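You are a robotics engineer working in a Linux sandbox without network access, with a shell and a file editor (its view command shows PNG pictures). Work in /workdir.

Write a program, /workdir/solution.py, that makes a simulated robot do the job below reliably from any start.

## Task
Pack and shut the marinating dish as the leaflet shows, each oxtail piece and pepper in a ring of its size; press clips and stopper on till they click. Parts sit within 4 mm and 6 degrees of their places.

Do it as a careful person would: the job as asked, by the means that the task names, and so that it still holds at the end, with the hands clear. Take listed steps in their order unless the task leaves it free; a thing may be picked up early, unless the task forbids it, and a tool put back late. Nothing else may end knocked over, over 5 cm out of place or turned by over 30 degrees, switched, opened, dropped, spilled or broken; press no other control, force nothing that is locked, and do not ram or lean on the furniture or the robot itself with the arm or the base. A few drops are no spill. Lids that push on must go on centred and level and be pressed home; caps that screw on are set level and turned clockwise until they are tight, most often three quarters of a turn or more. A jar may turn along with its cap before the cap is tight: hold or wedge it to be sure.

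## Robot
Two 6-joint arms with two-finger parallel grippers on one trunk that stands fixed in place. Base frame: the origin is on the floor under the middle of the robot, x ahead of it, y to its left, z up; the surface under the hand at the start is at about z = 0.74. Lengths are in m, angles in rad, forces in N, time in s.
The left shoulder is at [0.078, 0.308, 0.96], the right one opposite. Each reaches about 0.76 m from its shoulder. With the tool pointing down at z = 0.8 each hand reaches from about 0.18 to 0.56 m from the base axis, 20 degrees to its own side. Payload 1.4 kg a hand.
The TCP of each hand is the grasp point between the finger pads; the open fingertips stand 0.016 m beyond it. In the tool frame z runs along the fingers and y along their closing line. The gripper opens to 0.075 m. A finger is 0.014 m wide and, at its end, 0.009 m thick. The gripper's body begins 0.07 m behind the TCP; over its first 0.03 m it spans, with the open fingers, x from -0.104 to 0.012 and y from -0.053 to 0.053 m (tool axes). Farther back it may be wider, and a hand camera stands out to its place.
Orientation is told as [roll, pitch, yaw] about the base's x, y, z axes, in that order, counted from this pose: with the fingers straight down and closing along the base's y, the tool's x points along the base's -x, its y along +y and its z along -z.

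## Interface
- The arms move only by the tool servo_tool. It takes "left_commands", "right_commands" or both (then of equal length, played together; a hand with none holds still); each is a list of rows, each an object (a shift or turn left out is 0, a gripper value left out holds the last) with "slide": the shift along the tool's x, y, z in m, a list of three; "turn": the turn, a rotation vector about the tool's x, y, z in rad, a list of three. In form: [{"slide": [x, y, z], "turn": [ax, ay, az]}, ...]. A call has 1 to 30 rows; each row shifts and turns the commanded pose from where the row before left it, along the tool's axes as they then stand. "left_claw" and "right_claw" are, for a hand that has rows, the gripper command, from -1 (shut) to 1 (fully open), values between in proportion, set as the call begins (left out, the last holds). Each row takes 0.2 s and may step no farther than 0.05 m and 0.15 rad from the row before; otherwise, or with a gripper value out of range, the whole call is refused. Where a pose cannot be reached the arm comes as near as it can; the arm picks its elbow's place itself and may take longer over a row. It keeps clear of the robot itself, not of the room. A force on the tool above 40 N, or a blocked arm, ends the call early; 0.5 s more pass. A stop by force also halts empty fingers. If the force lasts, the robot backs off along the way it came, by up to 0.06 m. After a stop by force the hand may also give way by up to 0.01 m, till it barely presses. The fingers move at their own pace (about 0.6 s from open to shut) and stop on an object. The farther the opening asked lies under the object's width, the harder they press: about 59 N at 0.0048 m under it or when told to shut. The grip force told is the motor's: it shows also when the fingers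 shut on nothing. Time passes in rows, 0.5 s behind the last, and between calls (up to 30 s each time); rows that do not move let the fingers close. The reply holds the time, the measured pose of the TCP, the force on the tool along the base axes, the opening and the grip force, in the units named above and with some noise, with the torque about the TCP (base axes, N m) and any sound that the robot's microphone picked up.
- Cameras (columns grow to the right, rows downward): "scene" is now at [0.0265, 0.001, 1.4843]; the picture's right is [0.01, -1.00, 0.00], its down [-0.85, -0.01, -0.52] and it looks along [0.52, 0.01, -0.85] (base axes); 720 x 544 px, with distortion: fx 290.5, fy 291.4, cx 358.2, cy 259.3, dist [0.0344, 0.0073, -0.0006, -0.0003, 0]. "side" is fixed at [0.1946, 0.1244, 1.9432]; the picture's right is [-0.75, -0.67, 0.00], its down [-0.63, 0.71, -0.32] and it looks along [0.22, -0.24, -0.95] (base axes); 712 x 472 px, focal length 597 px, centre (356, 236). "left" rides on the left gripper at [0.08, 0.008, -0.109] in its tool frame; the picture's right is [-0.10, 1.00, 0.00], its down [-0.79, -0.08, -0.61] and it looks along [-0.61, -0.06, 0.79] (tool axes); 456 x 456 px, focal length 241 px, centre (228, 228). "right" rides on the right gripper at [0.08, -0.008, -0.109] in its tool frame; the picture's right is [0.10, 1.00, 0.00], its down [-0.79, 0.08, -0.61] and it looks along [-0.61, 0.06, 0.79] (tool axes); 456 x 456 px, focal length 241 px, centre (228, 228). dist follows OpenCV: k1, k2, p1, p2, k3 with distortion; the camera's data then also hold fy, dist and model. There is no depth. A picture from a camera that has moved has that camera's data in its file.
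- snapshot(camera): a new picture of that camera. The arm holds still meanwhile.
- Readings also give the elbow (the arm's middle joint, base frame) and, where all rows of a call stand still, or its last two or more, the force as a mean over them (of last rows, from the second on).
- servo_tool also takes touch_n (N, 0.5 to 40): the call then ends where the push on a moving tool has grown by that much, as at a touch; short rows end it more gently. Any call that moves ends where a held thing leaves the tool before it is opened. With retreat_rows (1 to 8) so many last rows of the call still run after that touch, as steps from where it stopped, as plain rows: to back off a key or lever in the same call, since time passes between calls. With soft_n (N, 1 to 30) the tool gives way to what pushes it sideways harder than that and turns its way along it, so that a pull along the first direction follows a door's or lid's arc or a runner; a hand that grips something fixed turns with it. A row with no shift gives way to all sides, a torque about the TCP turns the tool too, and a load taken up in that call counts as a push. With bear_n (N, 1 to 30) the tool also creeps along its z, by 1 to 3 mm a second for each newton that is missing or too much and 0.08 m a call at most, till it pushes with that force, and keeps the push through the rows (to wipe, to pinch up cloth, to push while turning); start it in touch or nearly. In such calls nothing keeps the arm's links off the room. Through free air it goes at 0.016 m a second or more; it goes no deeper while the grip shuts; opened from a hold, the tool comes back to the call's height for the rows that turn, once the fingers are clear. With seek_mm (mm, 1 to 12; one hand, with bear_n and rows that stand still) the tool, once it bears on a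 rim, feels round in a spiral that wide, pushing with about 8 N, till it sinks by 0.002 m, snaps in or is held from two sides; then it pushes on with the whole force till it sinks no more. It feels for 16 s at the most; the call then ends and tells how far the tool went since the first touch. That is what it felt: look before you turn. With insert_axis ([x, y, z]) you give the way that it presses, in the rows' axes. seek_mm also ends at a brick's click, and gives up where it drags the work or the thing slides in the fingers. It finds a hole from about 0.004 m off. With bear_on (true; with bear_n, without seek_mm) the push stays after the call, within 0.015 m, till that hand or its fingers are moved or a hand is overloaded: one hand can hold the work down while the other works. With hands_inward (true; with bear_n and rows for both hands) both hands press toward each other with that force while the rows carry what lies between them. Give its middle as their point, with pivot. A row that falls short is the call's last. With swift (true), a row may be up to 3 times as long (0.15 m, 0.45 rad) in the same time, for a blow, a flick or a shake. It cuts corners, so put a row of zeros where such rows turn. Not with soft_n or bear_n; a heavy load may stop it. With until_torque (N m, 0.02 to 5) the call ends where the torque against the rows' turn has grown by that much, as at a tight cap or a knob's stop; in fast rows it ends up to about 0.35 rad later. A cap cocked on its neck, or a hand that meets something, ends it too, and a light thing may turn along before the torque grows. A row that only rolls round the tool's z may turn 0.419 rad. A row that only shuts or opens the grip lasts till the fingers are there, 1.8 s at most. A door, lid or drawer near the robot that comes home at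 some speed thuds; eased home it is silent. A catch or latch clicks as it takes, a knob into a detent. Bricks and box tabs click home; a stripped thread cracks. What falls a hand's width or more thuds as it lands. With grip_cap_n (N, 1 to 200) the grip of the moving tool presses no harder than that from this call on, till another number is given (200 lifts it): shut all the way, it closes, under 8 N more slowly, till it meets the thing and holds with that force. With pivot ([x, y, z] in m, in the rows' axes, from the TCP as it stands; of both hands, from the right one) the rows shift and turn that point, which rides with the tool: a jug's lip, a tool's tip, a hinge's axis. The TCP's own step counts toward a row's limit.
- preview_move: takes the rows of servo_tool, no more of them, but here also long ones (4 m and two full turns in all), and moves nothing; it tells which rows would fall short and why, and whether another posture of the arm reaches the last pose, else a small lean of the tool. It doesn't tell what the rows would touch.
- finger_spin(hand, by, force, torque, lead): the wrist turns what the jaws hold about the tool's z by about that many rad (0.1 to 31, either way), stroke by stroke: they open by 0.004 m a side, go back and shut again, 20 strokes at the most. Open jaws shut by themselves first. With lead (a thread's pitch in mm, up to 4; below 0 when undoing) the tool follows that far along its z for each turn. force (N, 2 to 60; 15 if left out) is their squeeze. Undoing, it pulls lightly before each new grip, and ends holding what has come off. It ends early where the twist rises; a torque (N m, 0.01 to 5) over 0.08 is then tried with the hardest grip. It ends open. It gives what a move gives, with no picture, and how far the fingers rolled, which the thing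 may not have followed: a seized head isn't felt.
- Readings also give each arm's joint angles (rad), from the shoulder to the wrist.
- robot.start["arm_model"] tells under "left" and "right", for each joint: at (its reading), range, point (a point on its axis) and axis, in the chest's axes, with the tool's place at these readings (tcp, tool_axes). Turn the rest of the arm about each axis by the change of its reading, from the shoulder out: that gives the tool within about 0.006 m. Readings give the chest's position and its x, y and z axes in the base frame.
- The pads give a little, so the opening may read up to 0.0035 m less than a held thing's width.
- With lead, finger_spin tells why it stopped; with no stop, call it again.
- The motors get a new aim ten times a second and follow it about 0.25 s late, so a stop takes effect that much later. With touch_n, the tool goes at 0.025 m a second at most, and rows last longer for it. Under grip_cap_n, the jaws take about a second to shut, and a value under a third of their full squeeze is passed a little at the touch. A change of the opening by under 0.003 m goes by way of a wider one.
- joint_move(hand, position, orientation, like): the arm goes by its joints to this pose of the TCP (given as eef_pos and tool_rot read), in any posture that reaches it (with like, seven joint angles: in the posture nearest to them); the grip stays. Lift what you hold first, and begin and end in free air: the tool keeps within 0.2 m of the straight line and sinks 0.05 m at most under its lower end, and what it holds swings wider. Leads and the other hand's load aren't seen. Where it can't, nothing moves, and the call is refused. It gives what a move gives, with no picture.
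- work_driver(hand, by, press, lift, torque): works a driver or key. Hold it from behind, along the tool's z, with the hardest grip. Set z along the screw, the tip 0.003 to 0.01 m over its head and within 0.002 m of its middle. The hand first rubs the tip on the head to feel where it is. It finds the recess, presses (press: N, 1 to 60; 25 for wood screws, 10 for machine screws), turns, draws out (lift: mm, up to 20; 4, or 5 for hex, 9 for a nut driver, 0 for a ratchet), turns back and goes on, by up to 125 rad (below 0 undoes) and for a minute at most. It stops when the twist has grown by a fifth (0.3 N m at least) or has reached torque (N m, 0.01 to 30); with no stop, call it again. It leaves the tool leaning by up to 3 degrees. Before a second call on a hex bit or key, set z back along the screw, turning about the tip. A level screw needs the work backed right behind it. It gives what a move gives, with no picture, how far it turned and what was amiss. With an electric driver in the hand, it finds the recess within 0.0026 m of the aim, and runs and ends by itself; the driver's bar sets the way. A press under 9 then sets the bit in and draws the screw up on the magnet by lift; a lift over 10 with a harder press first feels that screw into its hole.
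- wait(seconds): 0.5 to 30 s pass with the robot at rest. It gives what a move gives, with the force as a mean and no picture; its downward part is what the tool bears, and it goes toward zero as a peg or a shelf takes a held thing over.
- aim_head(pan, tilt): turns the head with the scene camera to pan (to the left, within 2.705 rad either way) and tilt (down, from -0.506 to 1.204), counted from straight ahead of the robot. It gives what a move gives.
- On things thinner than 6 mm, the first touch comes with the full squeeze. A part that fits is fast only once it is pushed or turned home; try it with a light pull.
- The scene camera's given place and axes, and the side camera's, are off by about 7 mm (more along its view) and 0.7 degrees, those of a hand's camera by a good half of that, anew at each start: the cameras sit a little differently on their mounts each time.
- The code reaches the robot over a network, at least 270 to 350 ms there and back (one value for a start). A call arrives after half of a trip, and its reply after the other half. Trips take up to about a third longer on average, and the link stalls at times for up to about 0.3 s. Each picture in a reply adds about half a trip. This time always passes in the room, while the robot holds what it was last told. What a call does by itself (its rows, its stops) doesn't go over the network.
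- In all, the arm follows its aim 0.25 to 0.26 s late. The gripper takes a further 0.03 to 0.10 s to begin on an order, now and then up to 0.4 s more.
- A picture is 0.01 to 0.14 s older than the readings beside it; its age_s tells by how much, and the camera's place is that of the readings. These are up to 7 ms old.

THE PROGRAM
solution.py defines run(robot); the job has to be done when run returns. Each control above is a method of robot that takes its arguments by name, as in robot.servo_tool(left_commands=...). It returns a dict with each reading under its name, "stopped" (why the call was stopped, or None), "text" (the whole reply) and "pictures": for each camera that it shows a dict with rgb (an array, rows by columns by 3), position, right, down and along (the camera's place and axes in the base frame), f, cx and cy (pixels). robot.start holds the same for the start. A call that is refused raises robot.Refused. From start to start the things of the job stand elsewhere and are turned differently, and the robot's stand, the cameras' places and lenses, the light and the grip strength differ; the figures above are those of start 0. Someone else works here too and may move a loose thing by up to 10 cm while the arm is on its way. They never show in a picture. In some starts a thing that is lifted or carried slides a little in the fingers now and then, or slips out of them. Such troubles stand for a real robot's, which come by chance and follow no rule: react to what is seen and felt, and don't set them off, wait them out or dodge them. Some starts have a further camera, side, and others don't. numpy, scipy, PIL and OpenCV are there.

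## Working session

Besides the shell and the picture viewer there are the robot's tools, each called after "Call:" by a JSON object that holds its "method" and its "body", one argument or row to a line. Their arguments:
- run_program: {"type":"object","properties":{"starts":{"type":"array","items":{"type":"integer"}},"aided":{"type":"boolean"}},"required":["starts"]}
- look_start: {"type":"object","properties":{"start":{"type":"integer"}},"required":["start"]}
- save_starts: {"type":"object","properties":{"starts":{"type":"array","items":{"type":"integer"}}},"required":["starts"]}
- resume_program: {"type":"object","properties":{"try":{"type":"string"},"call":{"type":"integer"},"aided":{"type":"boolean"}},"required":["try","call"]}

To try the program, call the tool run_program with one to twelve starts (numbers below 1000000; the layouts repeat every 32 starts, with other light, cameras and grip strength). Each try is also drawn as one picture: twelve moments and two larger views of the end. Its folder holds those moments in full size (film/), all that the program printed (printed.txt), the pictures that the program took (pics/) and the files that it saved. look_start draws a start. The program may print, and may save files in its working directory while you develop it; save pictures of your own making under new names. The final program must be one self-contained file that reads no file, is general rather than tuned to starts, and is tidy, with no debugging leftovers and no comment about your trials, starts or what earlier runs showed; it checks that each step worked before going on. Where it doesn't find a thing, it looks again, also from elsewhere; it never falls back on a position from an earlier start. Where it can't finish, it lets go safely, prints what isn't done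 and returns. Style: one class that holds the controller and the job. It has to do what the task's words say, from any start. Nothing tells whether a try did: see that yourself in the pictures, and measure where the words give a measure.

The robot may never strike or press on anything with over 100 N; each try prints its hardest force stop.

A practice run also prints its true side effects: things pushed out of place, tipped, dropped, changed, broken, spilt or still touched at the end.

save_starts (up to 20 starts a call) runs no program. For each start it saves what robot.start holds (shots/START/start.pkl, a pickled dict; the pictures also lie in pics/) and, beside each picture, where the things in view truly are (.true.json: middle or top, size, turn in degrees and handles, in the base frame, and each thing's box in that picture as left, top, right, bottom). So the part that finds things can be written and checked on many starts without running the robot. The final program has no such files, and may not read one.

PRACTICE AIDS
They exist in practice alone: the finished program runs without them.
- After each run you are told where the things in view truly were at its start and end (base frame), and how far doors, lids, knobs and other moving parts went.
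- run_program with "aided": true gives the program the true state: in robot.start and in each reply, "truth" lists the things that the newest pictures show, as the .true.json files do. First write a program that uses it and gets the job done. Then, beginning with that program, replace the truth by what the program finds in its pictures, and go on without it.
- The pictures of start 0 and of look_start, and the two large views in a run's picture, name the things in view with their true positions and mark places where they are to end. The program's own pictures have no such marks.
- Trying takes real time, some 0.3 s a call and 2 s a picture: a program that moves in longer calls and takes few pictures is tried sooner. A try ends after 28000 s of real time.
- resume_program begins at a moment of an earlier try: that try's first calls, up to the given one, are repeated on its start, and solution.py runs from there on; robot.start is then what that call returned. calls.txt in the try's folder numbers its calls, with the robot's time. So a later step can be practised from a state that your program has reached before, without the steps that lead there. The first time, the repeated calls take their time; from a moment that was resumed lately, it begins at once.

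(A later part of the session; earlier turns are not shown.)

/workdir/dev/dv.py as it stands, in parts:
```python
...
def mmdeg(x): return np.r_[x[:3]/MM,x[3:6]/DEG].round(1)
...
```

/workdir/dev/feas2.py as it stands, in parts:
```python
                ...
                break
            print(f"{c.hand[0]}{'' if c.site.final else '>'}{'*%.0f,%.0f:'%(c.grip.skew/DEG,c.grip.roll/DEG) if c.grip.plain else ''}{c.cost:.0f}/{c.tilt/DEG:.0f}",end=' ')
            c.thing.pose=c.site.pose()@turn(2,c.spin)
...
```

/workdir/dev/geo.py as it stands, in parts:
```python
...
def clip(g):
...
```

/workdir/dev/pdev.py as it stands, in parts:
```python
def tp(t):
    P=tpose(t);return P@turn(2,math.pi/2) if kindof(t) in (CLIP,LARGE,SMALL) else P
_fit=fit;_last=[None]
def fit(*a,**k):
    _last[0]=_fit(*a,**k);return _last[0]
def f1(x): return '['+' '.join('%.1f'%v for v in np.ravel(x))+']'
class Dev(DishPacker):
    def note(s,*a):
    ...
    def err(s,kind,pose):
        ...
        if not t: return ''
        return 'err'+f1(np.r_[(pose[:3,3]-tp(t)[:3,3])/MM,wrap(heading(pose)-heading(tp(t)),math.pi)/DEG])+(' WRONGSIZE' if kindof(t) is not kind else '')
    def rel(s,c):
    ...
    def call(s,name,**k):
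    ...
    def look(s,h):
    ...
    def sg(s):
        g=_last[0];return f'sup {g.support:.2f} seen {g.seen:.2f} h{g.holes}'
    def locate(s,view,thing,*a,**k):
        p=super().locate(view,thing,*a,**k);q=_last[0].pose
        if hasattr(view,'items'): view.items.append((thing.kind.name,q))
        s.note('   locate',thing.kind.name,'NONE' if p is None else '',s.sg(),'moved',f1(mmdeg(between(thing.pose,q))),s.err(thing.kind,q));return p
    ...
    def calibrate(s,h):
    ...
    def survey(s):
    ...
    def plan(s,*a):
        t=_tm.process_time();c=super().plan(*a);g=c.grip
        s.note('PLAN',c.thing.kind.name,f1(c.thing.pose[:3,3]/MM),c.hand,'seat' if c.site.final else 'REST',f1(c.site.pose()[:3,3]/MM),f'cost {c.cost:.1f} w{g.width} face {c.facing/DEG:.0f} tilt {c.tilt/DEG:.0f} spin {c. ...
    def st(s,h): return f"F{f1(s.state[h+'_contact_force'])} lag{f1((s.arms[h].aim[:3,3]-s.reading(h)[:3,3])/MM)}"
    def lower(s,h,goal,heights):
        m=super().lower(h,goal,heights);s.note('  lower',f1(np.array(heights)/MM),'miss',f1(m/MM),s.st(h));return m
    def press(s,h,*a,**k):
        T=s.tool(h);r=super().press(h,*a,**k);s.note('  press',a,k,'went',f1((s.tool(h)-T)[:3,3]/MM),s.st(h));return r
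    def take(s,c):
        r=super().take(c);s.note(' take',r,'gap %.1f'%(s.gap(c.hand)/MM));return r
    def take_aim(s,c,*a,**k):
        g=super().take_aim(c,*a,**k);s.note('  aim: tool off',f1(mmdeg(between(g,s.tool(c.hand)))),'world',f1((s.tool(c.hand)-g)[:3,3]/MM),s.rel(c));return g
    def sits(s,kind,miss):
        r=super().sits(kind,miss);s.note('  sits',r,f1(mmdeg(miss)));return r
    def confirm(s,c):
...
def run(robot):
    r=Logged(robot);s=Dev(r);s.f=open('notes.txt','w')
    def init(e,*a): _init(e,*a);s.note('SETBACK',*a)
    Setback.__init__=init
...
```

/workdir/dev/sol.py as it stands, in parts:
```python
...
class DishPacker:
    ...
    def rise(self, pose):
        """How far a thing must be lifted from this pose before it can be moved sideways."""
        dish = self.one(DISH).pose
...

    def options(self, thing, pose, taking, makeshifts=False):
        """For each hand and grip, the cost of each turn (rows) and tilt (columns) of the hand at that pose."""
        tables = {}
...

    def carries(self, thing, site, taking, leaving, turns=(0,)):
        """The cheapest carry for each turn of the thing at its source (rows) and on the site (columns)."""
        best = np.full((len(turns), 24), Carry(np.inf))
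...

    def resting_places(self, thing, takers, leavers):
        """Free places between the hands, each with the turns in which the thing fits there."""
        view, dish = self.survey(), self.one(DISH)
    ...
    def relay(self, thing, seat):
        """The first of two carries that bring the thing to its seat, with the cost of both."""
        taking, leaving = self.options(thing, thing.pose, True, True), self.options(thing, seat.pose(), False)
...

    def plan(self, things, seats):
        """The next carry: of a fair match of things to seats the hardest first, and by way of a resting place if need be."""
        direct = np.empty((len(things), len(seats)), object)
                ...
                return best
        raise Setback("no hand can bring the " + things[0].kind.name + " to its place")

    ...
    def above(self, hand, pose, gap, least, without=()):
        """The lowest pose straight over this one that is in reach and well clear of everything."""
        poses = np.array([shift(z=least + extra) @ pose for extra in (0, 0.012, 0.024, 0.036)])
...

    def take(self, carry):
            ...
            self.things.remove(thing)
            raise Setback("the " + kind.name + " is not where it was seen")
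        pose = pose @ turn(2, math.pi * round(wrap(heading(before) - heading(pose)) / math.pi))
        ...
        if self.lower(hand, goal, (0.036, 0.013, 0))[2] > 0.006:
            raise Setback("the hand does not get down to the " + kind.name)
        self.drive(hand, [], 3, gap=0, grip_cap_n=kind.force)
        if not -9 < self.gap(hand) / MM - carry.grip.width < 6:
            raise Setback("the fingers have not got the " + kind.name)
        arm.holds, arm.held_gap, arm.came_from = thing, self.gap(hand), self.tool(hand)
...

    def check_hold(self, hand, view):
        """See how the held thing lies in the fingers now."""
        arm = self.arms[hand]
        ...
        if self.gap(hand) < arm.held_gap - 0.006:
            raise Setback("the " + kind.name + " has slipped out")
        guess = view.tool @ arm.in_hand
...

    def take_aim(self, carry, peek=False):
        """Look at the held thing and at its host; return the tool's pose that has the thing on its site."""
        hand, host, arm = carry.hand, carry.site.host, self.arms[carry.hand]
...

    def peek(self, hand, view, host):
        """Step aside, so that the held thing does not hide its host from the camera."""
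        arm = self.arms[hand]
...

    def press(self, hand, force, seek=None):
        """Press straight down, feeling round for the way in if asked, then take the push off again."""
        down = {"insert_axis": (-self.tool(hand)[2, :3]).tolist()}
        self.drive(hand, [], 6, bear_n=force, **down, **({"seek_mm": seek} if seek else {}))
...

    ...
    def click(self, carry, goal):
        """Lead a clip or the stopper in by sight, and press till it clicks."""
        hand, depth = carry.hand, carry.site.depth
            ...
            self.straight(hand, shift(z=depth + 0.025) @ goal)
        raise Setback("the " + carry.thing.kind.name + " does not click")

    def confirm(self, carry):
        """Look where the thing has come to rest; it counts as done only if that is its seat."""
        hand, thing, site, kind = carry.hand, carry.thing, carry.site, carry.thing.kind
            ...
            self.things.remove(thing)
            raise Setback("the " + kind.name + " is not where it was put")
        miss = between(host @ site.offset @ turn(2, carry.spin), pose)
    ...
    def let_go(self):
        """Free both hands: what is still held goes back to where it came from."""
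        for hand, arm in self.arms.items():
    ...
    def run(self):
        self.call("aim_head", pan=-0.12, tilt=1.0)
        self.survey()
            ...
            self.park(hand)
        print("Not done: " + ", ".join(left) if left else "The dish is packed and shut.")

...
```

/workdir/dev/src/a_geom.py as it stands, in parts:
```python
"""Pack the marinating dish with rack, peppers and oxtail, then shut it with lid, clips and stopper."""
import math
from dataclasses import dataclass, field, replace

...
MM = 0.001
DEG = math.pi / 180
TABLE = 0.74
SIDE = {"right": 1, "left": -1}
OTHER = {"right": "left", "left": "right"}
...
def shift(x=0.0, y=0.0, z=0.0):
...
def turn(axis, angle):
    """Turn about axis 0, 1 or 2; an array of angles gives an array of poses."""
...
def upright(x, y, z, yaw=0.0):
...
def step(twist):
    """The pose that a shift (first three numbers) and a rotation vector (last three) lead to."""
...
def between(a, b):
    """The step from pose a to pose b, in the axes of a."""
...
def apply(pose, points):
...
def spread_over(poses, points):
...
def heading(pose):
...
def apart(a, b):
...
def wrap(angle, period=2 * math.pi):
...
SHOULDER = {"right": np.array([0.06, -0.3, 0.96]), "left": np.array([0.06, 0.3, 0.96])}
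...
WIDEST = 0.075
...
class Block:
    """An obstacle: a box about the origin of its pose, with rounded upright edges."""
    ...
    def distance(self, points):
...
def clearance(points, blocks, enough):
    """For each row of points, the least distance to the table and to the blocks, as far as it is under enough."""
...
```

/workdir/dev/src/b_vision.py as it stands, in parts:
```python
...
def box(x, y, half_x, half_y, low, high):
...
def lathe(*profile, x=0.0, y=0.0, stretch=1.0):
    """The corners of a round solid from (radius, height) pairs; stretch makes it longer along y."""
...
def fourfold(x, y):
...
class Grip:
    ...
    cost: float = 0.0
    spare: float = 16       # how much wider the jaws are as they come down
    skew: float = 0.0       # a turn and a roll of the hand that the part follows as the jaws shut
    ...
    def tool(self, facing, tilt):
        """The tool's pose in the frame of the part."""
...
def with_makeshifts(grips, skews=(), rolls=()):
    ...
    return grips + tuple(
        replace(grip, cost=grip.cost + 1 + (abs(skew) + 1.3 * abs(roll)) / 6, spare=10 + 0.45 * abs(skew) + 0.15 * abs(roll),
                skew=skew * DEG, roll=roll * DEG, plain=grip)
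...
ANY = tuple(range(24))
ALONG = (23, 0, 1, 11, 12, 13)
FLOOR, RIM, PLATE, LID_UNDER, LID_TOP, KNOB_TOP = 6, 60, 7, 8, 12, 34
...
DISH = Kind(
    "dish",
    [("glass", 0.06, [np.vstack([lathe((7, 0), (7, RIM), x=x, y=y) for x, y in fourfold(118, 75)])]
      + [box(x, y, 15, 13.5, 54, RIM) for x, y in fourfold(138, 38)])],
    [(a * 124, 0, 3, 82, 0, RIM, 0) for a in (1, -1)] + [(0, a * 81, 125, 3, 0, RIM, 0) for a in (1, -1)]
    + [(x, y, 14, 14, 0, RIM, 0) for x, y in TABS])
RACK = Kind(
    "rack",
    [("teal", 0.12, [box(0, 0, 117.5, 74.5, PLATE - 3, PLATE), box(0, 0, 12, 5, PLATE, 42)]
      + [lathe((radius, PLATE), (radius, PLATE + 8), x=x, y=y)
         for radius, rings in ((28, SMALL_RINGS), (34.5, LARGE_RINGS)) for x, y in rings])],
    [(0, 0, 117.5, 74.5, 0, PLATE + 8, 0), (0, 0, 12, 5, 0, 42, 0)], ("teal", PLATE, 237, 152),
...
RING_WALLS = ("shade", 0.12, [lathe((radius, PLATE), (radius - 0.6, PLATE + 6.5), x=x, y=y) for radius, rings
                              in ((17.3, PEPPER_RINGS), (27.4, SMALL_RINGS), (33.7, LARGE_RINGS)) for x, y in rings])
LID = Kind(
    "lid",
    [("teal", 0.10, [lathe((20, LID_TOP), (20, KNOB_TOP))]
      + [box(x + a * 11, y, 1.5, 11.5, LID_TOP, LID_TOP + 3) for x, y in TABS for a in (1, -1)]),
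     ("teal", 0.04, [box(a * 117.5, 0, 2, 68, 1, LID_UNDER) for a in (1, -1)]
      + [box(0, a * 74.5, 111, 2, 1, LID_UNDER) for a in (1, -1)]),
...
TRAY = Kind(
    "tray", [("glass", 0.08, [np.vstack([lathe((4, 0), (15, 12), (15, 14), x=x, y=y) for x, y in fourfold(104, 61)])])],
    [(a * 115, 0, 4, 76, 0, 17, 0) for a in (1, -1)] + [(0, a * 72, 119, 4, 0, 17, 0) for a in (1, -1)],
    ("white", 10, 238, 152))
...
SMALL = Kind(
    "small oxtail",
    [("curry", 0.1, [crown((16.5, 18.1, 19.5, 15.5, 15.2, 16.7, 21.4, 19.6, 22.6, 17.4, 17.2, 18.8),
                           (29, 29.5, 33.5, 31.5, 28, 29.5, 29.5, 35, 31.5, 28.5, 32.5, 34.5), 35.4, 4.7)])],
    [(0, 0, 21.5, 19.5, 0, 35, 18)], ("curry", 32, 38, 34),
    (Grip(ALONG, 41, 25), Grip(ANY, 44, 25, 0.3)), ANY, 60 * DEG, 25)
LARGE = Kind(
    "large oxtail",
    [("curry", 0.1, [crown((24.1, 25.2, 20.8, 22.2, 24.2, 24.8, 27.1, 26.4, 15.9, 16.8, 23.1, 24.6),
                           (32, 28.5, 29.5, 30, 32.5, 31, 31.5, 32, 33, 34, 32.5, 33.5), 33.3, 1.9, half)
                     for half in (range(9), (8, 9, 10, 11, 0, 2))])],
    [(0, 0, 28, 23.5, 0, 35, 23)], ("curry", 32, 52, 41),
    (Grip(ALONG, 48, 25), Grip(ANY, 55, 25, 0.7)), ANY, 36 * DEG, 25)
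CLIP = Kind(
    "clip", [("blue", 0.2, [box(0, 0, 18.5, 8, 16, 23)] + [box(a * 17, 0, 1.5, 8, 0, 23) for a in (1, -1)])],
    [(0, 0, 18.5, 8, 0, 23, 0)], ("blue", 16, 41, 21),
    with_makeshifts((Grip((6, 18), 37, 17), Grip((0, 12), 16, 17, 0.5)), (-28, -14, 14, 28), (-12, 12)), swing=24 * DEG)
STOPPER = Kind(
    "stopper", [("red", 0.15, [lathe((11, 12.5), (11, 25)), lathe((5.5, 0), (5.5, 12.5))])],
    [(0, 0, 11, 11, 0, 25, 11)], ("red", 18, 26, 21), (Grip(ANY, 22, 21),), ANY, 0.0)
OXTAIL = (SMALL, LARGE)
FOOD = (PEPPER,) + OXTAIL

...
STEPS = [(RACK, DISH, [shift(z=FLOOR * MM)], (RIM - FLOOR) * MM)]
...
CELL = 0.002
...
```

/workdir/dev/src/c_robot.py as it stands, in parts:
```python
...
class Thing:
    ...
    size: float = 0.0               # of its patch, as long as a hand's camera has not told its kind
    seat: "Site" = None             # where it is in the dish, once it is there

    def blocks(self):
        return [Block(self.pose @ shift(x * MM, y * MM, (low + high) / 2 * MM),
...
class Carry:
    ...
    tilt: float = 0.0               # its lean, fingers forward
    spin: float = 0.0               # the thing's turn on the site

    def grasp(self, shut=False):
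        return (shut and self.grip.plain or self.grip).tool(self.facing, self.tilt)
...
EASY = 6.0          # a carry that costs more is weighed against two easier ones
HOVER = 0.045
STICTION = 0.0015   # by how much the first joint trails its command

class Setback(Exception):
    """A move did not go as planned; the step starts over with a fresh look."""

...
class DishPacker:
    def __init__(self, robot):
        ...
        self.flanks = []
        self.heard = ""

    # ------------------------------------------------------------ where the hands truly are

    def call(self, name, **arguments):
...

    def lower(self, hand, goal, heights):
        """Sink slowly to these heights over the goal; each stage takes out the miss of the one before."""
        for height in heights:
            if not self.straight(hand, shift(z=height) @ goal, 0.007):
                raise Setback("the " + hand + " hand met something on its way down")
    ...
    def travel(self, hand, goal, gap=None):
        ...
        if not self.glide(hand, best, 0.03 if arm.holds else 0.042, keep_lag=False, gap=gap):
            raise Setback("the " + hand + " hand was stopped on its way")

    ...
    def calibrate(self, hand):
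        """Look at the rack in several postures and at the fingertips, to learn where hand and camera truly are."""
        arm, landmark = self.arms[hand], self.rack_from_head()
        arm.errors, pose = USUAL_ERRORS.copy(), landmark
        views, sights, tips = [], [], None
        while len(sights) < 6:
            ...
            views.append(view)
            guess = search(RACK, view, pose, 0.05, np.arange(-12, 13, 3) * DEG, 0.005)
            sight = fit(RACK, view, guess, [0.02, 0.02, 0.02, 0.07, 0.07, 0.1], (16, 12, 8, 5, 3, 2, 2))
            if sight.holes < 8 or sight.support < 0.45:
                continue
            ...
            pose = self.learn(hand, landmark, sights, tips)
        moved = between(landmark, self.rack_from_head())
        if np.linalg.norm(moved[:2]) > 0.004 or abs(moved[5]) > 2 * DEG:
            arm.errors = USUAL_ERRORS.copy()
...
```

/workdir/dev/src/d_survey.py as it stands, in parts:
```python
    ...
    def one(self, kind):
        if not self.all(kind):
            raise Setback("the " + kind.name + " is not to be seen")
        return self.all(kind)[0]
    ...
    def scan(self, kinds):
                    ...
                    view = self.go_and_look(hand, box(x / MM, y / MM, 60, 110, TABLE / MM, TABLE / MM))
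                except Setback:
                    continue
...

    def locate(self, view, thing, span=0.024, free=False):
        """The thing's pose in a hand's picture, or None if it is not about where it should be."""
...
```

```bash
cd /workdir/dev; cp -r src src_v1; python - <<'EOF'
def edit(p,pairs):
    s=open(p).read()
    for a,b in pairs:
        assert s.count(a)==1,(p,s.count(a),a);s=s.replace(a,b)
    open(p,'w').write(s)
edit('src/b_vision.py',[
('''    spare: float = 16       # how much wider the jaws are as they come down''','''    spare: float = 8        # how much wider the jaws must be as they come down'''),
('''spare=10 + 0.45''','''spare=8 + 0.45'''),
('''(Grip(ALONG, 41, 25), Grip(ANY, 44, 25, 0.3)), ANY, 60 * DEG, 25)''','''(Grip(ANY, 43, 25),), ANY, 15 * DEG, 25)'''),
('''Grip(ANY, 55, 25, 0.7)), ANY, 36 * DEG, 25)''','''Grip(ANY, 55, 25, 0.7)), ANY, 15 * DEG, 25)'''),
])
edit('src/c_robot.py',[
('''    seat: "Site" = None             # where it is in the dish, once it is there
''','''    seat: "Site" = None             # where it is in the dish, once it is there
    tries: int = 0                  # how often it was put there
'''),
('''    spin: float = 0.0               # the thing's turn on the site
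''','''    spin: float = 0.0               # the thing's turn on the site
    slide: np.ndarray = None        # where the dish is first dragged to, by this thing
'''),
('''        self.heard = ""

''','''        self.heard = ""
        self.slid = np.eye(4)           # the dish's pose, counted from where it stood

'''),
('''        arm, landmark = self.arms[hand], self.rack_from_head()
        arm.errors, pose = USUAL_ERRORS.copy(), landmark
''','''        arm, before, rack = self.arms[hand], self.rack_from_head(), self.one(RACK)
        landmark, looks = rack.pose if rack.seat else before, self.guise(rack, alone=True)
        arm.errors, pose = USUAL_ERRORS.copy(), landmark
'''),
('''            guess = search(RACK, view, pose, 0.05, np.arange(-12, 13, 3) * DEG, 0.005)
            sight = fit(RACK, view, guess, [0.02, 0.02, 0.02, 0.07, 0.07, 0.1], (16, 12, 8, 5, 3, 2, 2))
''','''            guess = search(self.guise(rack), view, pose, 0.05, np.arange(-12, 13, 3) * DEG, 0.005)
            spread = [0.02, 0.02, 0.02, 0.07, 0.07, 0.1]
            guess = fit(self.guise(rack), view, guess, spread, (12, 10, 8, 5, 3)).pose
            sight = fit(looks, view, guess, spread, (5, 3, 2, 2))
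'''),
('''        moved = between(landmark, self.rack_from_head())
''','''        moved = between(before, self.rack_from_head())
'''),
])
s=open('src/d_survey.py').read()
i=s.index('    def locate(self')
s=s[:i]+'''    def in_dish(self, pose):
        return any((np.abs(between(dish.pose, pose)[:2]) < (0.125, 0.082)).all() for dish in self.all(DISH))

    def guise(self, thing, alone=False):
        """How the thing looks now: behind glass the rack is known by its rings, and it is seen as one with the dish."""
        parts = [(thing, thing.kind.layers)]
        for rack in self.all(RACK):
            if rack.seat and thing.kind in (RACK, DISH) and not alone:
                parts = [(rack, [RING_WALLS]), (self.one(DISH), DISH.layers)]
            elif thing is rack and self.in_dish(rack.pose) and rack.pose[2, 3] < TABLE + 0.04:
                parts = [(rack, [RING_WALLS])]
        layers, holes = [], None
        for part, shown in parts:
            place = np.linalg.solve(thing.pose, part.pose)
            layers += [(colour, least, [apply(place, solid) for solid in solids]) for colour, least, solids in shown]
            holes = holes if part.kind.holes is None else apply(place, part.kind.holes)
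        return replace(thing.kind, layers=layers, holes=holes)

    def unobstructed(self, view, thing):
        """The picture without the pixels where other things are in front of this one."""
        view = copy.copy(view)
        view.hidden = view.hidden.copy()
        for other in self.things:
            held = any(arm.holds is other for arm in self.arms.values())
            upon = thing.kind in FLAT and other.seat and other.kind not in FLAT and other.pose[2, 3] > thing.pose[2, 3] - 0.01
            if other is not thing and other.kind is not LID and (held or upon):
                view.hide(apply(other.pose, other.hull()))
        return view

    def locate(self, view, thing, span=0.024, free=False):
        """The thing's pose in a hand's picture, or None if it is not about where it should be."""
        kind, looks, view = thing.kind, self.guise(thing), self.unobstructed(view, thing)
        if kind in FLAT:
            spread = [0.01, 0.01, 0.012, 0.1, 0.1, 0.1] if free else [0.01, 0.01, 0.002, 0.01, 0.01, 0.1]
        else:
            spread = [0.01, 0.01, 0.001, 0.005, 0.005, 0.3 if kind.swing else 1e-4]
        yaws = np.linspace(-kind.swing, kind.swing, 7 if kind.swing else 1)
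        guesses = [search(looks, view, thing.pose, span, YAWS if kind in OXTAIL else yaws, 0.003)]
        if kind in OXTAIL:
            guesses = [search(looks, view, guesses[0] @ turn(2, yaw), 0.008, yaws[1::2], 0.002) for yaw in YAWS[::2]]
        sights = [fit(looks, view, guess, spread, (6, 5, 3, 2, 2) if kind in FLAT else (5, 3, 2)) for guess in guesses]
        sight = max(sights, key=lambda s: s.contrast + 0.02 * (not thing.size) * math.cos(heading(s.pose) - heading(thing.pose)))
        blur = np.sqrt(np.diag(np.linalg.inv(sight.weight + np.diag(np.power(spread, -2.0))))[:2]).max()
        least_seen, most_blur = (0.12, 0.003) if kind in FLAT else (0.5, 0.002)
        return sight.pose if sight.support > 0.45 and sight.seen > least_seen and blur < most_blur else None

    def look_closely(self, view, thing, span=0.024):
        """Bring a loose thing's pose up to date from a hand's picture, and tell the size of oxtail by its curry."""
        for _, size, pose in patches(LARGE, view, thing.pose[2, 3]) if thing.size and thing.kind in OXTAIL else ():
            whole = view.shows(view.pixels(apply(pose, lathe((size / 2 / MM + 5, 32))))).all()
            if thing.size and whole and size > 0.025 and apart(pose, thing.pose) < 0.028:
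                thing.kind, thing.pose, thing.size = LARGE if size > 0.041 else SMALL, pose, 0.0
                self.rank_oxtail()
        pose = self.locate(view, thing, span)
        if pose is not None:
            self.update(thing, pose)
        return pose
'''
open('src/d_survey.py','w').write(s)
edit('src/a_geom.py',[('import math\n','import copy\nimport math\n')])
edit('src/b_vision.py',[('OXTAIL = (SMALL, LARGE)\n','FLAT = (DISH, RACK, LID, TRAY)\nOXTAIL = (SMALL, LARGE)\n')])
EOF
cat > src/e_job.py <<'EOF'
    # ------------------------------------------------------------ planning a carry

    def rise(self, pose):
        """How far a thing must be lifted from this pose before it can be moved sideways."""
        return max(HOVER, TABLE + RIM * MM + 0.02 - pose[2, 3]) if self.in_dish(pose) else HOVER

    def options(self, thing, pose, makeshifts=False):
        """For each hand and grip, the cost of each turn (rows) and tilt (columns) of the hand at that pose."""
        tables = {}
        for hand in SIDE:
            for grip in (grip for grip in thing.kind.grips if makeshifts or not grip.plain):
                poses = pose @ grip.tool(YAWS[:, None], TILTS[None])
                cost = self.strain(hand, poses) + self.strain(hand, shift(z=self.rise(pose)) @ poses, 0.6)
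                cost = (cost + grip.cost) / 2 + (TILTS / (25 * DEG)) ** 2
                cost[~np.isin(ANY, grip.turns if grip.plain else ANY)] = np.inf
                reached = np.isfinite(cost)
                if reached.any():
                    room = self.room(hand, poses[reached], (grip.width + grip.spare) * MM, [thing], enough=0.02) - MM
                    cost[reached] += np.where(room < 0, np.inf, 4 * np.exp(-np.abs(room) / 0.004))
                    tables[hand, grip] = cost
        return tables

    def carries(self, thing, site, taking, leaving, turns=(0,)):
        """The cheapest carry for each turn of the thing at its source (rows) and on the site (columns)."""
        best = np.full((len(turns), 24), Carry(np.inf))
        for hand, grip in (key for key in taking if (key[0], key[1].plain or key[1]) in leaving):
            facing = np.array(grip.turns)
            source = taking[hand, grip][(facing + np.array(turns)[:, None]) % 24]
            goal = leaving[hand, grip.plain or grip][(facing + np.arange(24)[:, None]) % 24]
            cost = (source[:, None] + goal[None]).reshape(len(turns), 24, -1)
            for row, col in np.argwhere(np.isfinite(cost.min(-1))):
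                i, j = divmod(cost[row, col].argmin(), len(TILTS))
                if cost[row, col].min() < best[row, col].cost:
                    best[row, col] = Carry(cost[row, col].min(), thing, site, hand, grip, YAWS[facing[i]], TILTS[j], YAWS[col])
        return best

    def direct(self, thing, seat, taking):
        """The cheapest single carry to this seat; a thing that is nearly on it keeps its heading."""
        turns = list(thing.kind.turns)
        if self.nearly_on(thing, seat):
            turns = [min(turns, key=lambda k: abs(wrap(heading(seat.pose()) + YAWS[k] - heading(thing.pose))))]
        carries = self.carries(thing, seat, taking, self.options(thing, seat.pose()))
        return min(carries[0, turns], key=lambda carry: carry.cost)

    @staticmethod
    def nearly_on(thing, seat):
        return seat.final and apart(thing.pose, seat.pose()) < 0.015

    def resting_places(self, view, thing, takers, leavers):
        """Free places between the hands, each with the turns in which the thing fits there."""
        rim = thing.hull() * (1, 1, 0)
        rim = rim * (1 + 0.012 / np.linalg.norm(rim, axis=1, keepdims=True))
        cells = np.rint((rim @ SPINS[:, :3, :3].transpose(0, 2, 1))[..., 1::-1] / CELL).astype(int)
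        places = []
        for colour, height in (("wood", TABLE), ("white", TABLE + 0.004)):
            free = view.chart(colour, height)
            if colour == "wood":
                own = view.on_level(view.pixels(apply(thing.pose, thing.hull() * 1.1)), height)[:, :2] - CHART[0, 0, :2]
                cv2.fillConvexPoly(free, cv2.convexHull(np.rint(own / CELL).astype(np.int32)), 1)
            else:
                free &= np.any([Block(tray.pose, np.array([0.108, 0.065, 1])).distance(CHART) < 0 for tray in self.all(TRAY)], 0)
            room = cv2.distanceTransform(cv2.medianBlur(free, 3), cv2.DIST_L2, 3) * CELL
            for row, col in np.argwhere(room[::8, ::8] > np.abs(rim[:, 1]).max() * 0.9) * 8:
                covered = np.clip(cells + (row, col), 0, np.array(room.shape) - 1)
                fits = (room[covered[..., 0], covered[..., 1]] > 0).all(1)
                if fits.any():
                    places.append((Site(None, shift(*CHART[row, col, :2], height)), fits, 2 * math.exp(-room[row, col] / 0.03)))
        if thing.kind is RACK:
            crosswise = np.abs(np.sin(YAWS)) > 0.85
            places += [(Site(self.one(DISH), shift(x, 0, RIM * MM)), crosswise, 0.5) for x in (-0.03, 0.0, 0.03)]

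        def effort(place):
            reach = {hand: np.linalg.norm(place[0].pose()[:2, 3] - SHOULDER[hand][:2]) for hand in SIDE}
            return place[2] + sum(min(((reach[hand] - 0.36) / 0.17) ** 2 for hand in hands) for hands in (takers, leavers))

        chosen = []
        for place in sorted(places, key=effort):
            if len(chosen) < 12 and all(place[0].host or apart(place[0].pose(), c[0].pose()) > 0.03 for c in chosen):
                chosen.append(place)
        return chosen

    def relay(self, view, thing, seat):
        """The first of two carries that bring the thing to its seat, with the cost of both."""
        taking, leaving = self.options(thing, thing.pose, True), self.options(thing, seat.pose())
        takers, leavers = ({hand for (hand, _), cost in tables.items() if np.isfinite(cost).any()} for tables in (taking, leaving))
        best = Carry(np.inf)
        for site, fits, _ in self.resting_places(view, thing, takers, leavers) if takers and leavers else []:
            there = self.options(thing, site.pose())
            second = self.carries(thing, seat, there, leaving, ANY)
            for k, first in enumerate(self.carries(thing, site, taking, there)[0]):
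                cost = first.cost + min(carry.cost for carry in second[k, list(thing.kind.turns)])
                if fits[k] and cost < best.cost:
                    best = replace(first, cost=cost)
        return best

    def slide_for(self, thing, seats):
        """The short slide of the dish, by the rack's tab or the lid's knob, that best frees a thing caught beside it."""
        dish, best = self.one(DISH), Carry(np.inf)
        handle = next((top for top in self.all(LID) + self.all(RACK) if top.seat), None)
        if handle is None or min(block.distance(thing.pose[:3, 3]) for block in dish.blocks()) > 0.12:
            return best
        start, taking = dish.pose, self.options(handle, handle.pose)
        rim = np.vstack([np.linspace(box(*bulk[:6]), np.roll(box(*bulk[:6]), 2, 0), 12).reshape(-1, 3) for bulk in DISH.bulk])
        rim = rim * (1, 1, 0) + (0, 0, 0.012)
        others = self.leaflets + [block for other in self.things if not other.seat and other is not dish for block in other.blocks()]
        for x, y, yaw in SLIDES:
            end = start @ np.linalg.inv(self.slid) @ upright(x, y, 0, yaw)
            way = np.array([start @ step(between(start, end) * share) for share in (0, 0.33, 0.67, 1)])
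            room = clearance(spread_over(way, rim), others, 0.012)
            if room[1:].min() < min(0.008, room[0]) or end[0, 3] < start[0, 3] - 0.005 or apart(start, end) < 0.012:
                continue
            self.update(dish, end)
            drag = self.carries(handle, handle.seat, taking, self.options(handle, handle.pose))[0, 0]
            freed = min(cost.min() for cost in [np.array([np.inf]), *self.options(thing, thing.pose, True).values()])
            placing = sum(min(cost.min() for cost in [np.array([40.0]), *self.options(thing, seat.pose()).values()]) for seat in seats)
            cost = drag.cost / 2 + freed + placing / len(seats) / 2 + abs(yaw) / (8 * DEG) + apart(start, end) / 0.04
            if cost < best.cost:
                spin = math.pi * round(wrap(heading(handle.pose) - heading(end)) / math.pi)
                best = replace(drag, cost=cost, spin=spin, slide=end)
            self.update(dish, start)
        return best

    def plan(self, things, seats):
        """The next carry: of a fair match of things to seats the hardest first, and by way of a resting place if need be."""
        direct = np.empty((len(things), len(seats)), object)
        for i, thing in enumerate(things):
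            taking = self.options(thing, thing.pose)
            for j, seat in enumerate(seats):
                direct[i, j] = self.direct(thing, seat, taking)
                if self.nearly_on(thing, seat) and np.isfinite(direct[i, j].cost):
                    return direct[i, j]
        costs = np.array([[min(carry.cost, 30.0) for carry in row] for row in direct])
        pairs = sorted(zip(*linear_sum_assignment(costs)), key=lambda pair: (costs[pair] > EASY, -costs[pair]))
        view = self.survey() if costs[pairs[0]] > EASY else None
        for i, j in pairs:
            best = direct[i, j]
            if best.cost > EASY:
                relay = self.relay(view, things[i], seats[j])
                best = relay if relay.cost + 0.5 < best.cost else best
            if np.isfinite(best.cost):
                return best
        best = min((self.slide_for(thing, seats) for thing in things), key=lambda carry: carry.cost)
        if not np.isfinite(best.cost):
            raise Setback("no hand can bring the " + things[0].kind.name + " to its place")
        return best

    # ------------------------------------------------------------ taking and putting

    def above(self, hand, pose, gap, least, without=()):
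        """The lowest pose straight over this one that is in reach and well clear of everything."""
        poses = np.array([shift(z=least + extra) @ pose for extra in (0, 0.012, 0.024, 0.036)])
        poses = poses[:max(1, np.isfinite(self.strain(hand, poses, 0.5)).sum())]
        return poses[np.minimum(self.room(hand, poses, gap, without), 0.018).argmax()]

    def opening(self, carry, goal):
        """The opening that leaves most room on both sides of the fingers, and the room outside them."""
        width = carry.grip.width + carry.grip.spare
        gaps = np.minimum((width + np.array([8, 4, 0])) * MM, WIDEST)
        room = np.array([self.room(carry.hand, goal[None], gap, [carry.thing])[0] for gap in gaps])
        best = np.minimum(room, (gaps - (width - 8) * MM) / 2).argmax()
        return gaps[best], room[best]

    def grasp(self, carry):
        """Close the fingers on the thing; False if a close look shows it so changed that a new plan is needed."""
        hand, thing, arm = carry.hand, carry.thing, self.arms[carry.hand]
        kind, before = thing.kind, thing.pose
        gap, _ = self.opening(carry, before @ carry.grasp())
        self.travel(hand, self.above(hand, before @ carry.grasp(), gap, self.rise(before), [thing]), gap)
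        view = self.look(hand)
        pose = self.look_closely(view, thing)
        if pose is None:
            raise Setback("the " + kind.name + " is not where it was seen", thing)
        for other in self.things:
            if other is not thing and not other.seat and not thing.seat and not self.in_dish(pose):
                if min(block.distance(pose[:3, 3]) for block in other.blocks()) < 0.07:
                    self.look_closely(view, other, 0.018)
        turned = wrap(heading(pose) - heading(before))
        if kind is SMALL or kind is LARGE and (carry.grip.turns == ANY or abs(wrap(turned, math.pi)) < 15 * DEG):
            carry.facing, carry.spin, turned = carry.facing - turned, carry.spin + turned, 0.0
        goal = shift(z=pose[2, 3] - thing.pose[2, 3]) @ thing.pose @ carry.grasp()
        gap, room = self.opening(carry, goal)
        if (thing.kind is not kind or apart(pose, before) > 0.014 or abs(turned) > 12 * DEG
                or not np.isfinite(self.strain(hand, goal, 0.4)) or room < 0):
            return False
        if self.lower(hand, goal, (0.036, 0.013, 0), gap=gap)[2] > 0.006:
            raise Setback("the hand does not get down to the " + kind.name)
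        self.drive(hand, [], 3, gap=0, grip_cap_n=kind.force)
        if not 0.65 * carry.grip.width < self.gap(hand) / MM < carry.grip.width + 6:
            raise Setback("the fingers have not got the " + kind.name)
        arm.holds, arm.held_gap, arm.came_from = thing, self.gap(hand), self.tool(hand)
        arm.in_hand = np.linalg.solve(self.tool(hand), goal @ np.linalg.inv(carry.grasp(shut=True)))
        arm.in_hand[1, 3] = 0.0
        return True

    def lift(self, hand, height):
        if not self.straight(hand, shift(z=height) @ self.tool(hand)):
            raise Setback("the " + hand + " hand does not come up")

    def check_hold(self, hand, view):
        """See how the held thing lies in the fingers now."""
        arm = self.arms[hand]
        thing, kind = arm.holds, arm.holds.kind
        if self.gap(hand) < arm.held_gap - 0.008:
            raise Setback("the " + kind.name + " has slipped out")
        thing.pose = view.tool @ arm.in_hand
        along = np.kron(np.eye(2), thing.pose[:3, :3].T @ view.tool[:3, :3])
        tips = 0.05 if kind in (RACK, LID, CLIP) else 0.005
        across, twist = (0.0025, 0.15) if kind in OXTAIL else (0.0012, tips / 2)
        spread = along @ np.diag([0.004, across, 0.002, tips / 3, tips, 0])
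        spread = spread @ spread.T + np.diag([0, 0, 0, 1e-8, 1e-8, twist ** 2])
        looks, view = self.guise(thing), self.unobstructed(view, thing)
        start = search(looks, view, thing.pose, 0.008, np.arange(-2, 3) * twist, 0.002)
        sight = fit(looks, view, thing.pose, spread, (6, 5, 3, 2, 2), start)
        if sight.support > 0.4:
            arm.in_hand, thing.pose = np.linalg.solve(view.tool, sight.pose), sight.pose

    def take_aim(self, carry, span=0.024, peek=False):
        """Look at the held thing and at its host; return the tool's pose that has the thing on its site."""
        hand, host, arm = carry.hand, carry.site.host, self.arms[carry.hand]
        view = self.look(hand)
        self.check_hold(hand, view)
        site = carry.site.pose()
        if host:
            if peek:
                view = self.peek(hand, view, host)
            pose = self.locate(view, host, span)
            if pose is None:
                raise Setback("the " + host.kind.name + " is not where it was seen")
            self.update(host, pose)
            site = pose @ carry.site.offset
        if carry.thing.kind.turns == ANY:
            return shift(*(site - view.tool @ arm.in_hand)[:3, 3]) @ view.tool
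        return site @ turn(2, carry.spin) @ np.linalg.inv(arm.in_hand)

    def peek(self, hand, view, host):
        """Step aside, so that the held thing does not hide its host from the camera."""
        arm = self.arms[hand]
        view.hide(apply(arm.holds.pose, arm.holds.hull()))
        marks = np.array([(x, y, RIM) for x, y in fourfold(125, 82) + fourfold(153, 38) + fourfold(60, 82)]) * MM
        steps = np.array([(r * math.cos(a), r * math.sin(a), 0.01) for r in (0.07, 0.11) for a in YAWS[::2]])
        poses = np.array([shift(*s) @ view.tool for s in steps])
        shown = view.shows(view.pixels(apply(host.pose, marks) - steps[:, None])).sum(1)
        cost = self.strain(hand, poses, 0.6) - shown + 10 * np.linalg.norm(steps, axis=1)
        cost[self.room(hand, poses, self.gap(hand), [arm.holds], apply(arm.in_hand, arm.holds.hull())) < 0.012] = np.inf
        if np.isfinite(cost.min()) and not self.straight(hand, poses[cost.argmin()]):
            raise Setback("the " + hand + " hand was stopped on its way")
        view = self.look(hand)
        self.check_hold(hand, view)
        return view

    def press(self, hand, force, seek=None):
        """Press straight down, feeling round for the way in if asked, then take the push off again."""
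        down = {"insert_axis": (-self.tool(hand)[2, :3]).tolist()}
        self.drive(hand, [], 6, bear_n=force, **down, **({"seek_mm": seek} if seek else {}))
        self.drive(hand, [], 6, bear_n=2, **down)
        self.arms[hand].aim = self.reading(hand)

    def release(self, hand):
        arm = self.arms[hand]
        thing, arm.holds = arm.holds, None
        thing.pose = self.tool(hand) @ arm.in_hand
        self.drive(hand, [], 3, gap=arm.held_gap + 0.011)
        self.straight(hand, shift(z=self.rise(thing.pose)) @ self.tool(hand), keep_lag=False)

    def bring(self, carry):
        """Lift the thing and carry it to over its site; return the tool's pose that has it on the site."""
        hand, site, arm = carry.hand, carry.site.pose(), self.arms[carry.hand]
        self.lift(hand, self.rise(carry.thing.pose) + 0.005)
        self.travel(hand, shift(z=self.rise(site) + 0.004) @ site @ turn(2, carry.spin) @ np.linalg.inv(arm.in_hand))
        goal = self.take_aim(carry, peek=carry.thing.kind in FLAT)
        if carry.thing.kind in FLAT:
            self.straight(hand, shift(z=self.rise(site)) @ goal)
        return goal

    def drag(self, carry):
        """Slide the dish by the held thing, then draw back till the hand no longer pulls at it."""
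        hand, dish = carry.hand, self.one(DISH)
        start, change = self.tool(hand), carry.slide @ np.linalg.inv(dish.pose)
        self.slid = self.slid @ np.linalg.solve(dish.pose, carry.slide)
        for _ in range(2):
            if not self.straight(hand, change @ start, 0.005):
                raise Setback("the dish does not slide")
        self.update(dish, self.tool(hand) @ np.linalg.inv(start) @ dish.pose)
        self.arms[hand].aim = self.reading(hand)
        carry.thing.seat = None

    def settle(self, carry):
        """Set a thing that hangs just over its seat down in the middle of it."""
        for _ in range(3):
            goal = self.take_aim(carry, 0.009)
            if self.lower(carry.hand, goal, (0.011, -0.003))[2] < 0.0075:
                return
            self.straight(carry.hand, shift(z=0.016) @ goal)
        raise Setback("the " + carry.thing.kind.name + " does not go down")

    def put(self, carry):
        hand, site, kind = carry.hand, carry.site, carry.thing.kind
        if carry.slide is not None:
            self.drag(carry)
            if kind is RACK:
                self.lift(hand, 0.01)
                self.settle(carry)
        elif kind in FOOD + (RACK,) and self.nearly_on(carry.thing, site):
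            self.lift(hand, 0.015)
            self.settle(carry)
        elif not site.final:
            self.lower(hand, self.bring(carry), (0.015, -0.003))
        elif kind in FOOD:
            self.lower(hand, self.bring(carry), (site.depth + 0.005, 0.015))
            self.settle(carry)
        elif kind in FLAT:
            goal = self.bring(carry)
            if self.lower(hand, goal, (site.depth + 0.016, site.depth + 0.005, site.depth - 0.012))[2] > 0.006 or kind is LID:
                self.press(hand, 15 if kind is LID else 5, 5)
            if kind is RACK:
                self.lower(hand, goal, (0.014,))
                self.settle(carry)
        else:
            self.click(carry, self.bring(carry))
        self.release(hand)

    def click(self, carry, goal):
        """Lead a clip or the stopper in by sight, and press till it clicks."""
        hand, depth = carry.hand, carry.site.depth
        for _ in range(4):
            self.heard = ""
            for _ in range(3):
                self.lower(hand, goal, (depth + 0.016, depth + 0.006))
                goal = self.take_aim(carry, 0.009)
                if apart(goal, self.tool(hand)) < 0.0012:
                    break
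            self.lower(hand, goal, (depth - 0.005,))
            self.press(hand, 25, 4)
            if "snap" in self.heard or "click" in self.heard:
                return
            self.straight(hand, shift(z=depth + 0.025) @ goal)
        raise Setback("the " + carry.thing.kind.name + " does not click")

    # ------------------------------------------------------------ checking

    def host_in_view(self, hand, host, view=None):
        """A picture of the host and its pose in it; if the given picture will not do, others are taken."""
        views = []
        while len(views) < 3:
            view = view or self.go_and_look(hand, apply(self.one(DISH).pose, box(0, 0, 140, 82, 45, 45)), views)
            pose = self.locate(view, host)
            if pose is not None:
                self.update(host, pose)
                return view, pose
            views, view = views + [view], None
        raise Setback("the " + host.kind.name + " is not where it was seen")

    def measure(self, view, host_pose, thing, site):
        """How far the thing is from its site in this picture, as a step in the site's axes; None if it is not seen."""
        known, place = thing.pose, host_pose @ site.offset
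        thing.pose = place @ turn(2, heading(known) - heading(site.pose()))
        pose = self.locate(view, thing, 0.015, free=True)
        thing.pose = known if pose is None else site.pose() @ np.linalg.solve(place, pose)
        if pose is not None:
            spin = min(YAWS[list(thing.kind.turns)], key=lambda yaw: abs(wrap(heading(place) + yaw - heading(pose))))
            return between(place @ turn(2, spin), pose)

    @staticmethod
    def sits(kind, miss, leeway):
        off, tilt = np.linalg.norm(miss[:2]), np.linalg.norm(miss[3:5])
        if kind in (CLIP, STOPPER):
            return True
        if kind in FOOD:
            return off < leeway
        return off < leeway and tilt < 1.4 * DEG and miss[2] < 0.0035 and abs(miss[5]) < 3 * DEG

    def confirm(self, carry):
        """Look where the thing has come to rest; it counts as done only if that is its seat."""
        hand, thing, site = carry.hand, carry.thing, carry.site
        thing.pose = site.pose() @ turn(2, heading(thing.pose) - heading(site.pose()))
        if site.final:
            view, host_pose = self.host_in_view(hand, site.host, None if thing.kind in FLAT else self.look(hand))
            thing.pose = site.pose() @ turn(2, heading(thing.pose) - heading(site.pose()))
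            miss = self.measure(view, host_pose, thing, site)
            if miss is None:
                raise Setback("the " + thing.kind.name + " is not where it was put", thing)
            thing.seat = site if self.sits(thing.kind, miss, min(2.4 + 0.4 * thing.tries, 3.6) * MM) else None
            thing.tries += 1

    def inspect(self, kinds):
        """Look whether these things are all still on their seats; those that are not count as loose again."""
        things = self.all(*kinds)
        host = things[0].seat.host
        hand = min(SIDE, key=lambda hand: np.linalg.norm(host.pose[:3, 3] - SHOULDER[hand]))
        self.park(OTHER[hand])
        view, host_pose = self.host_in_view(hand, host)
        for thing in things:
            miss = self.measure(view, host_pose, thing, thing.seat)
            if miss is None or not self.sits(thing.kind, miss, 3.2 * MM):
                close, close_pose = self.host_in_view(hand, host, self.go_and_look(hand, apply(thing.pose, thing.hull())))
                miss = self.measure(close, close_pose, thing, thing.seat)
                if miss is None or not self.sits(thing.kind, miss, 3.4 * MM):
                    thing.seat = None
        return all(thing.seat for thing in things)

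    # ------------------------------------------------------------ the job

    def let_go(self):
        """Free both hands: what is still held goes back to where it came from."""
        for hand, arm in self.arms.items():
            if arm.holds and self.gap(hand) < arm.held_gap - 0.008:
                self.things.remove(arm.holds)
                arm.holds = None
            if arm.holds and apart(self.tool(hand), arm.came_from) > 0.02 and not arm.holds.seat:
                self.straight(hand, shift(z=max(0.0, min(0.07, 0.87 - self.tool(hand)[2, 3]))) @ self.tool(hand))
                self.travel(hand, shift(z=self.rise(arm.came_from @ arm.in_hand)) @ arm.came_from)
            if arm.holds:
                if not arm.holds.seat:
                    self.lower(hand, arm.came_from, (0.015, -0.002))
                self.release(hand)
            elif self.tool(hand)[2, 3] < 0.85:
                self.drive(hand, [], 3, gap=self.gap(hand) + 0.008)
                self.straight(hand, shift(z=min(0.07, 0.87 - self.tool(hand)[2, 3])) @ self.tool(hand))

    def to_do(self):
        """The leaflet's steps that are not done, each with its empty seats."""
        filled = [thing.seat.offset for thing in self.things if thing.seat]
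        steps = [(kind, host, [offset for offset in offsets if not any(offset is f for f in filled)], depth)
                 for kind, host, offsets, depth in STEPS]
        return [entry for entry in steps if entry[2]]

    def advance(self):
        """Make the next move of the job; False once all is done."""
        if not self.to_do():
            return not self.inspect((CLIP, STOPPER))
        kind, host, offsets, depth = self.to_do()[0]
        if kind is LID and not self.food_checked:
            self.food_checked = self.inspect(FOOD)
            return True
        self.scan(OXTAIL if kind in OXTAIL else (kind,))
        if not self.loose(kind):
            raise Setback("a " + kind.name + " is not to be seen")
        for hand, arm in self.arms.items():
            if not arm.calibrated and (hand == "left" or kind is not RACK):
                self.calibrate(hand)
        carry = self.plan(self.loose(kind), [Site(self.one(host), offset, depth, True) for offset in offsets])
        if not self.arms[carry.hand].calibrated:
            self.calibrate(carry.hand)
            return True
        self.park(OTHER[carry.hand])
        if self.grasp(carry):
            self.put(carry)
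            self.confirm(carry)
        return True

    def attempt(self, *moves):
        """The result of the last of these moves, or None if one of them meets with a setback."""
        try:
            return [move() for move in moves][-1]
        except (Setback, self.robot.Refused) as setback:
            print("Setback:", setback.args[0])
            self.things = [thing for thing in self.things if thing.seat or thing not in setback.args[1:]]
            return None

    def run(self):
        self.call("aim_head", pan=-0.12, tilt=1.0)
        busy, idle, most = None, 0, 0
        while busy is not False and idle < PATIENCE:
            busy = self.attempt(self.advance) if busy else self.attempt(self.let_go, self.survey, self.advance)
            seated = sum(thing.seat is not None for thing in self.things)
            idle, most = 0 if seated > most else idle + 1, max(most, seated)
        self.attempt(self.let_go)
        for hand in SIDE:
            self.attempt(lambda: self.park(hand))
        missing = ", ".join(f"{len(offsets)} x {kind.name}" for kind, _, offsets, _ in self.to_do())
        print("The dish is packed and shut." if busy is False else "Not done: " + (missing or "the last check"))


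def run(robot):
    DishPacker(robot).run()
EOF
python - <<'EOF'
def edit(p,pairs):
    s=open(p).read()
    for a,b in pairs:
        assert s.count(a)==1,(p,s.count(a),a);s=s.replace(a,b)
    open(p,'w').write(s)
edit('/workdir/dev/src/c_robot.py',[
('''HOVER = 0.045
''','''PATIENCE = 14       # moves without progress before the job is given up
SLIDES = [(r * math.cos(a), r * math.sin(a), yaw * DEG) for r in (0.025, 0.042) for a in YAWS[::2] for yaw in (0, -10, 10)]
HOVER = 0.045
'''),
('''        self.slid = np.eye(4) ''','''        self.food_checked = False
        self.slid = np.eye(4) '''),
('''    """A move did not go as planned; the step starts over with a fresh look."""''','''    """A move did not go as planned; the step starts over with a fresh look. Things named after the message are lost."""'''),
('''    def lower(self, hand, goal, heights):''','''    def lower(self, hand, goal, heights, **options):'''),
('''shift(z=height) @ goal, 0.007):''','''shift(z=height) @ goal, 0.007, **options):'''),
])
edit('/workdir/dev/pdev.py',[
('''    def lower(s,h,goal,heights):
        m=super().lower(h,goal,heights)''','''    def lower(s,h,goal,heights,**k):
        m=super().lower(h,goal,heights,**k)'''),
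('''    def take(s,c):
        r=super().take(c)''','''    def grasp(s,c):
        r=super().grasp(c)'''),
('''    def sits(s,kind,miss):
        r=super().sits(kind,miss);s.note('  sits',r,''','''    def sits(s,kind,miss,l):
        r=super().sits(kind,miss,l);s.note('  sits',kind.name,r,'''),
('''f'sup {g.support:.2f} seen''','''f'sup {g.support:.2f} c{g.contrast:.2f} seen'''),
('''        p=super().locate(view,thing,*a,**k);q=_last[0].pose
''','''        _all.clear();p=super().locate(view,thing,*a,**k);_last[0]=next((g for g in _all if g.pose is p),None) or max(_all,key=lambda g:g.contrast);q=_last[0].pose
'''),
('''_last=[None]''','''_last=[None];_all=[]'''),
('''    _last[0]=_fit(*a,**k);return''','''    _last[0]=_fit(*a,**k);_all.append(_last[0]);return'''),
('''wrap(heading(pose)-heading(tp(t)),math.pi)/DEG])+''','''wrap(heading(pose)-heading(tp(t)),2*math.pi if kind in OXTAIL else math.pi)/DEG])+'''),
('''s.note('SETBACK',*a)''','''s.note('SETBACK',a[0])'''),
('''if g.plain else '','cpu''','''if g.plain else '','SLIDE'+f1(mmdeg(between(s.one(DISH).pose,c.slide))) if c.slide is not None else '','cpu'''),
])
edit('/workdir/dev/feas2.py',[
('''            print(f"{c.hand[0]}{'' if''','''            if c.slide is not None:
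                m=mmdeg(between(s.one(DISH).pose,c.slide));print('SLIDE',c.hand[0],'%.0f'%c.cost,((c.slide-s.one(DISH).pose)[:2,3]*1e3).round(),m[5],end=' ');s.slid=s.slid@np.linalg.solve(s.one(DISH).pose,c.slide);s.update(s.one(DISH),c.slide);continue
            print(f"{c.hand[0]}{'' if'''),
])
EOF
python build.py; (python feas2.py 2 5 6 12 > f1.txt 2>&1 &) ; python feas2.py 13 24 25 26 > f2.txt 2>&1; sleep 20; cat f1.txt f2.txt
```

```text
13 |l5/36 |r2/0 r2/0 |r2/16 l>5/0 r4/16 |r4/0 r3/-8 r2/-8 r>9/36 r4/0 |r0/0 |r3/23 r2/8 r2/0 r>11/36 r2/0 |r4/0 13s
24 |l2/23 |r2/0 r2/0 |r3/23 l2/16 |r4/0 l3/-8 l2/-8 l9/42 |r0/0 |r5/30 l2/0 r2/0 SLIDE r 2 [ 22. -11.] -0.0 r>3/-8 r2/0 |r3/0 20s
25 |l3/30 |r5/-15 r2/0 |r2/16 SLIDE r 4 [22. 13.] -0.0 r3/23 |r5/-8 r3/0 r>9/36 r4/0 l7/30 |r0/0 |r4/-8 r3/16 r2/8 r2/8 |r3/0 9s
26 |l2/23 |l5/23 r2/0 |r4/23 r2/16 |l4/0 l3/-8 r3/-8 r>6/23 r4/0 |r0/0 |r3/23 r2/16 r2/0 SLIDE r 2 [25.  0.] -0.0 r>4/16 r2/0 |r4/0 26s
```

```bash
cd /workdir/dev; sleep 30; cat f1.txt; pgrep -fa feas2
```

```text
2 |l2/23 |r4/-8 r2/0 |r3/23 r2/16 |r5/0 r4/0 l3/0 l3/-8 |r0/0 |r3/-8 r2/8 r2/0 SLIDE r 2 [ 22. -13.] -0.0 l2/8 |r3/0 35s
5 |l1/8 |l2/0 r>7/23 r2/0 |r3/23 l2/16 |r4/-8 l3/-8 l3/-8 l7/36 |r0/0 |r3/16 r2/8 r2/0 SLIDE r 2 [ 22. -12.] -0.0 r>*-28,0:6/0 r2/0 |r5/-8 24s
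6 |l>7/0 r6/42 |r5/23 r2/0 |r3/23 r2/16 |r5/0 r4/0 r3/-8 r3/-8 |r0/0 |r3/23 r2/8 SLIDE r 2 [ 22. -12.] -0.0 r>*28,0:5/0 r2/0 r>3/0 r2/0 |r3/0 33s
12 |r1/16 |r2/0 r2/0 |r4/30 r3/8 |r5/0 r4/0 r3/-8 l>4/0 r4/0 |r0/0 |r4/-8 r2/0 r2/0 FAIL clip [[0.17, -0.15]] |r3/0 30s
```

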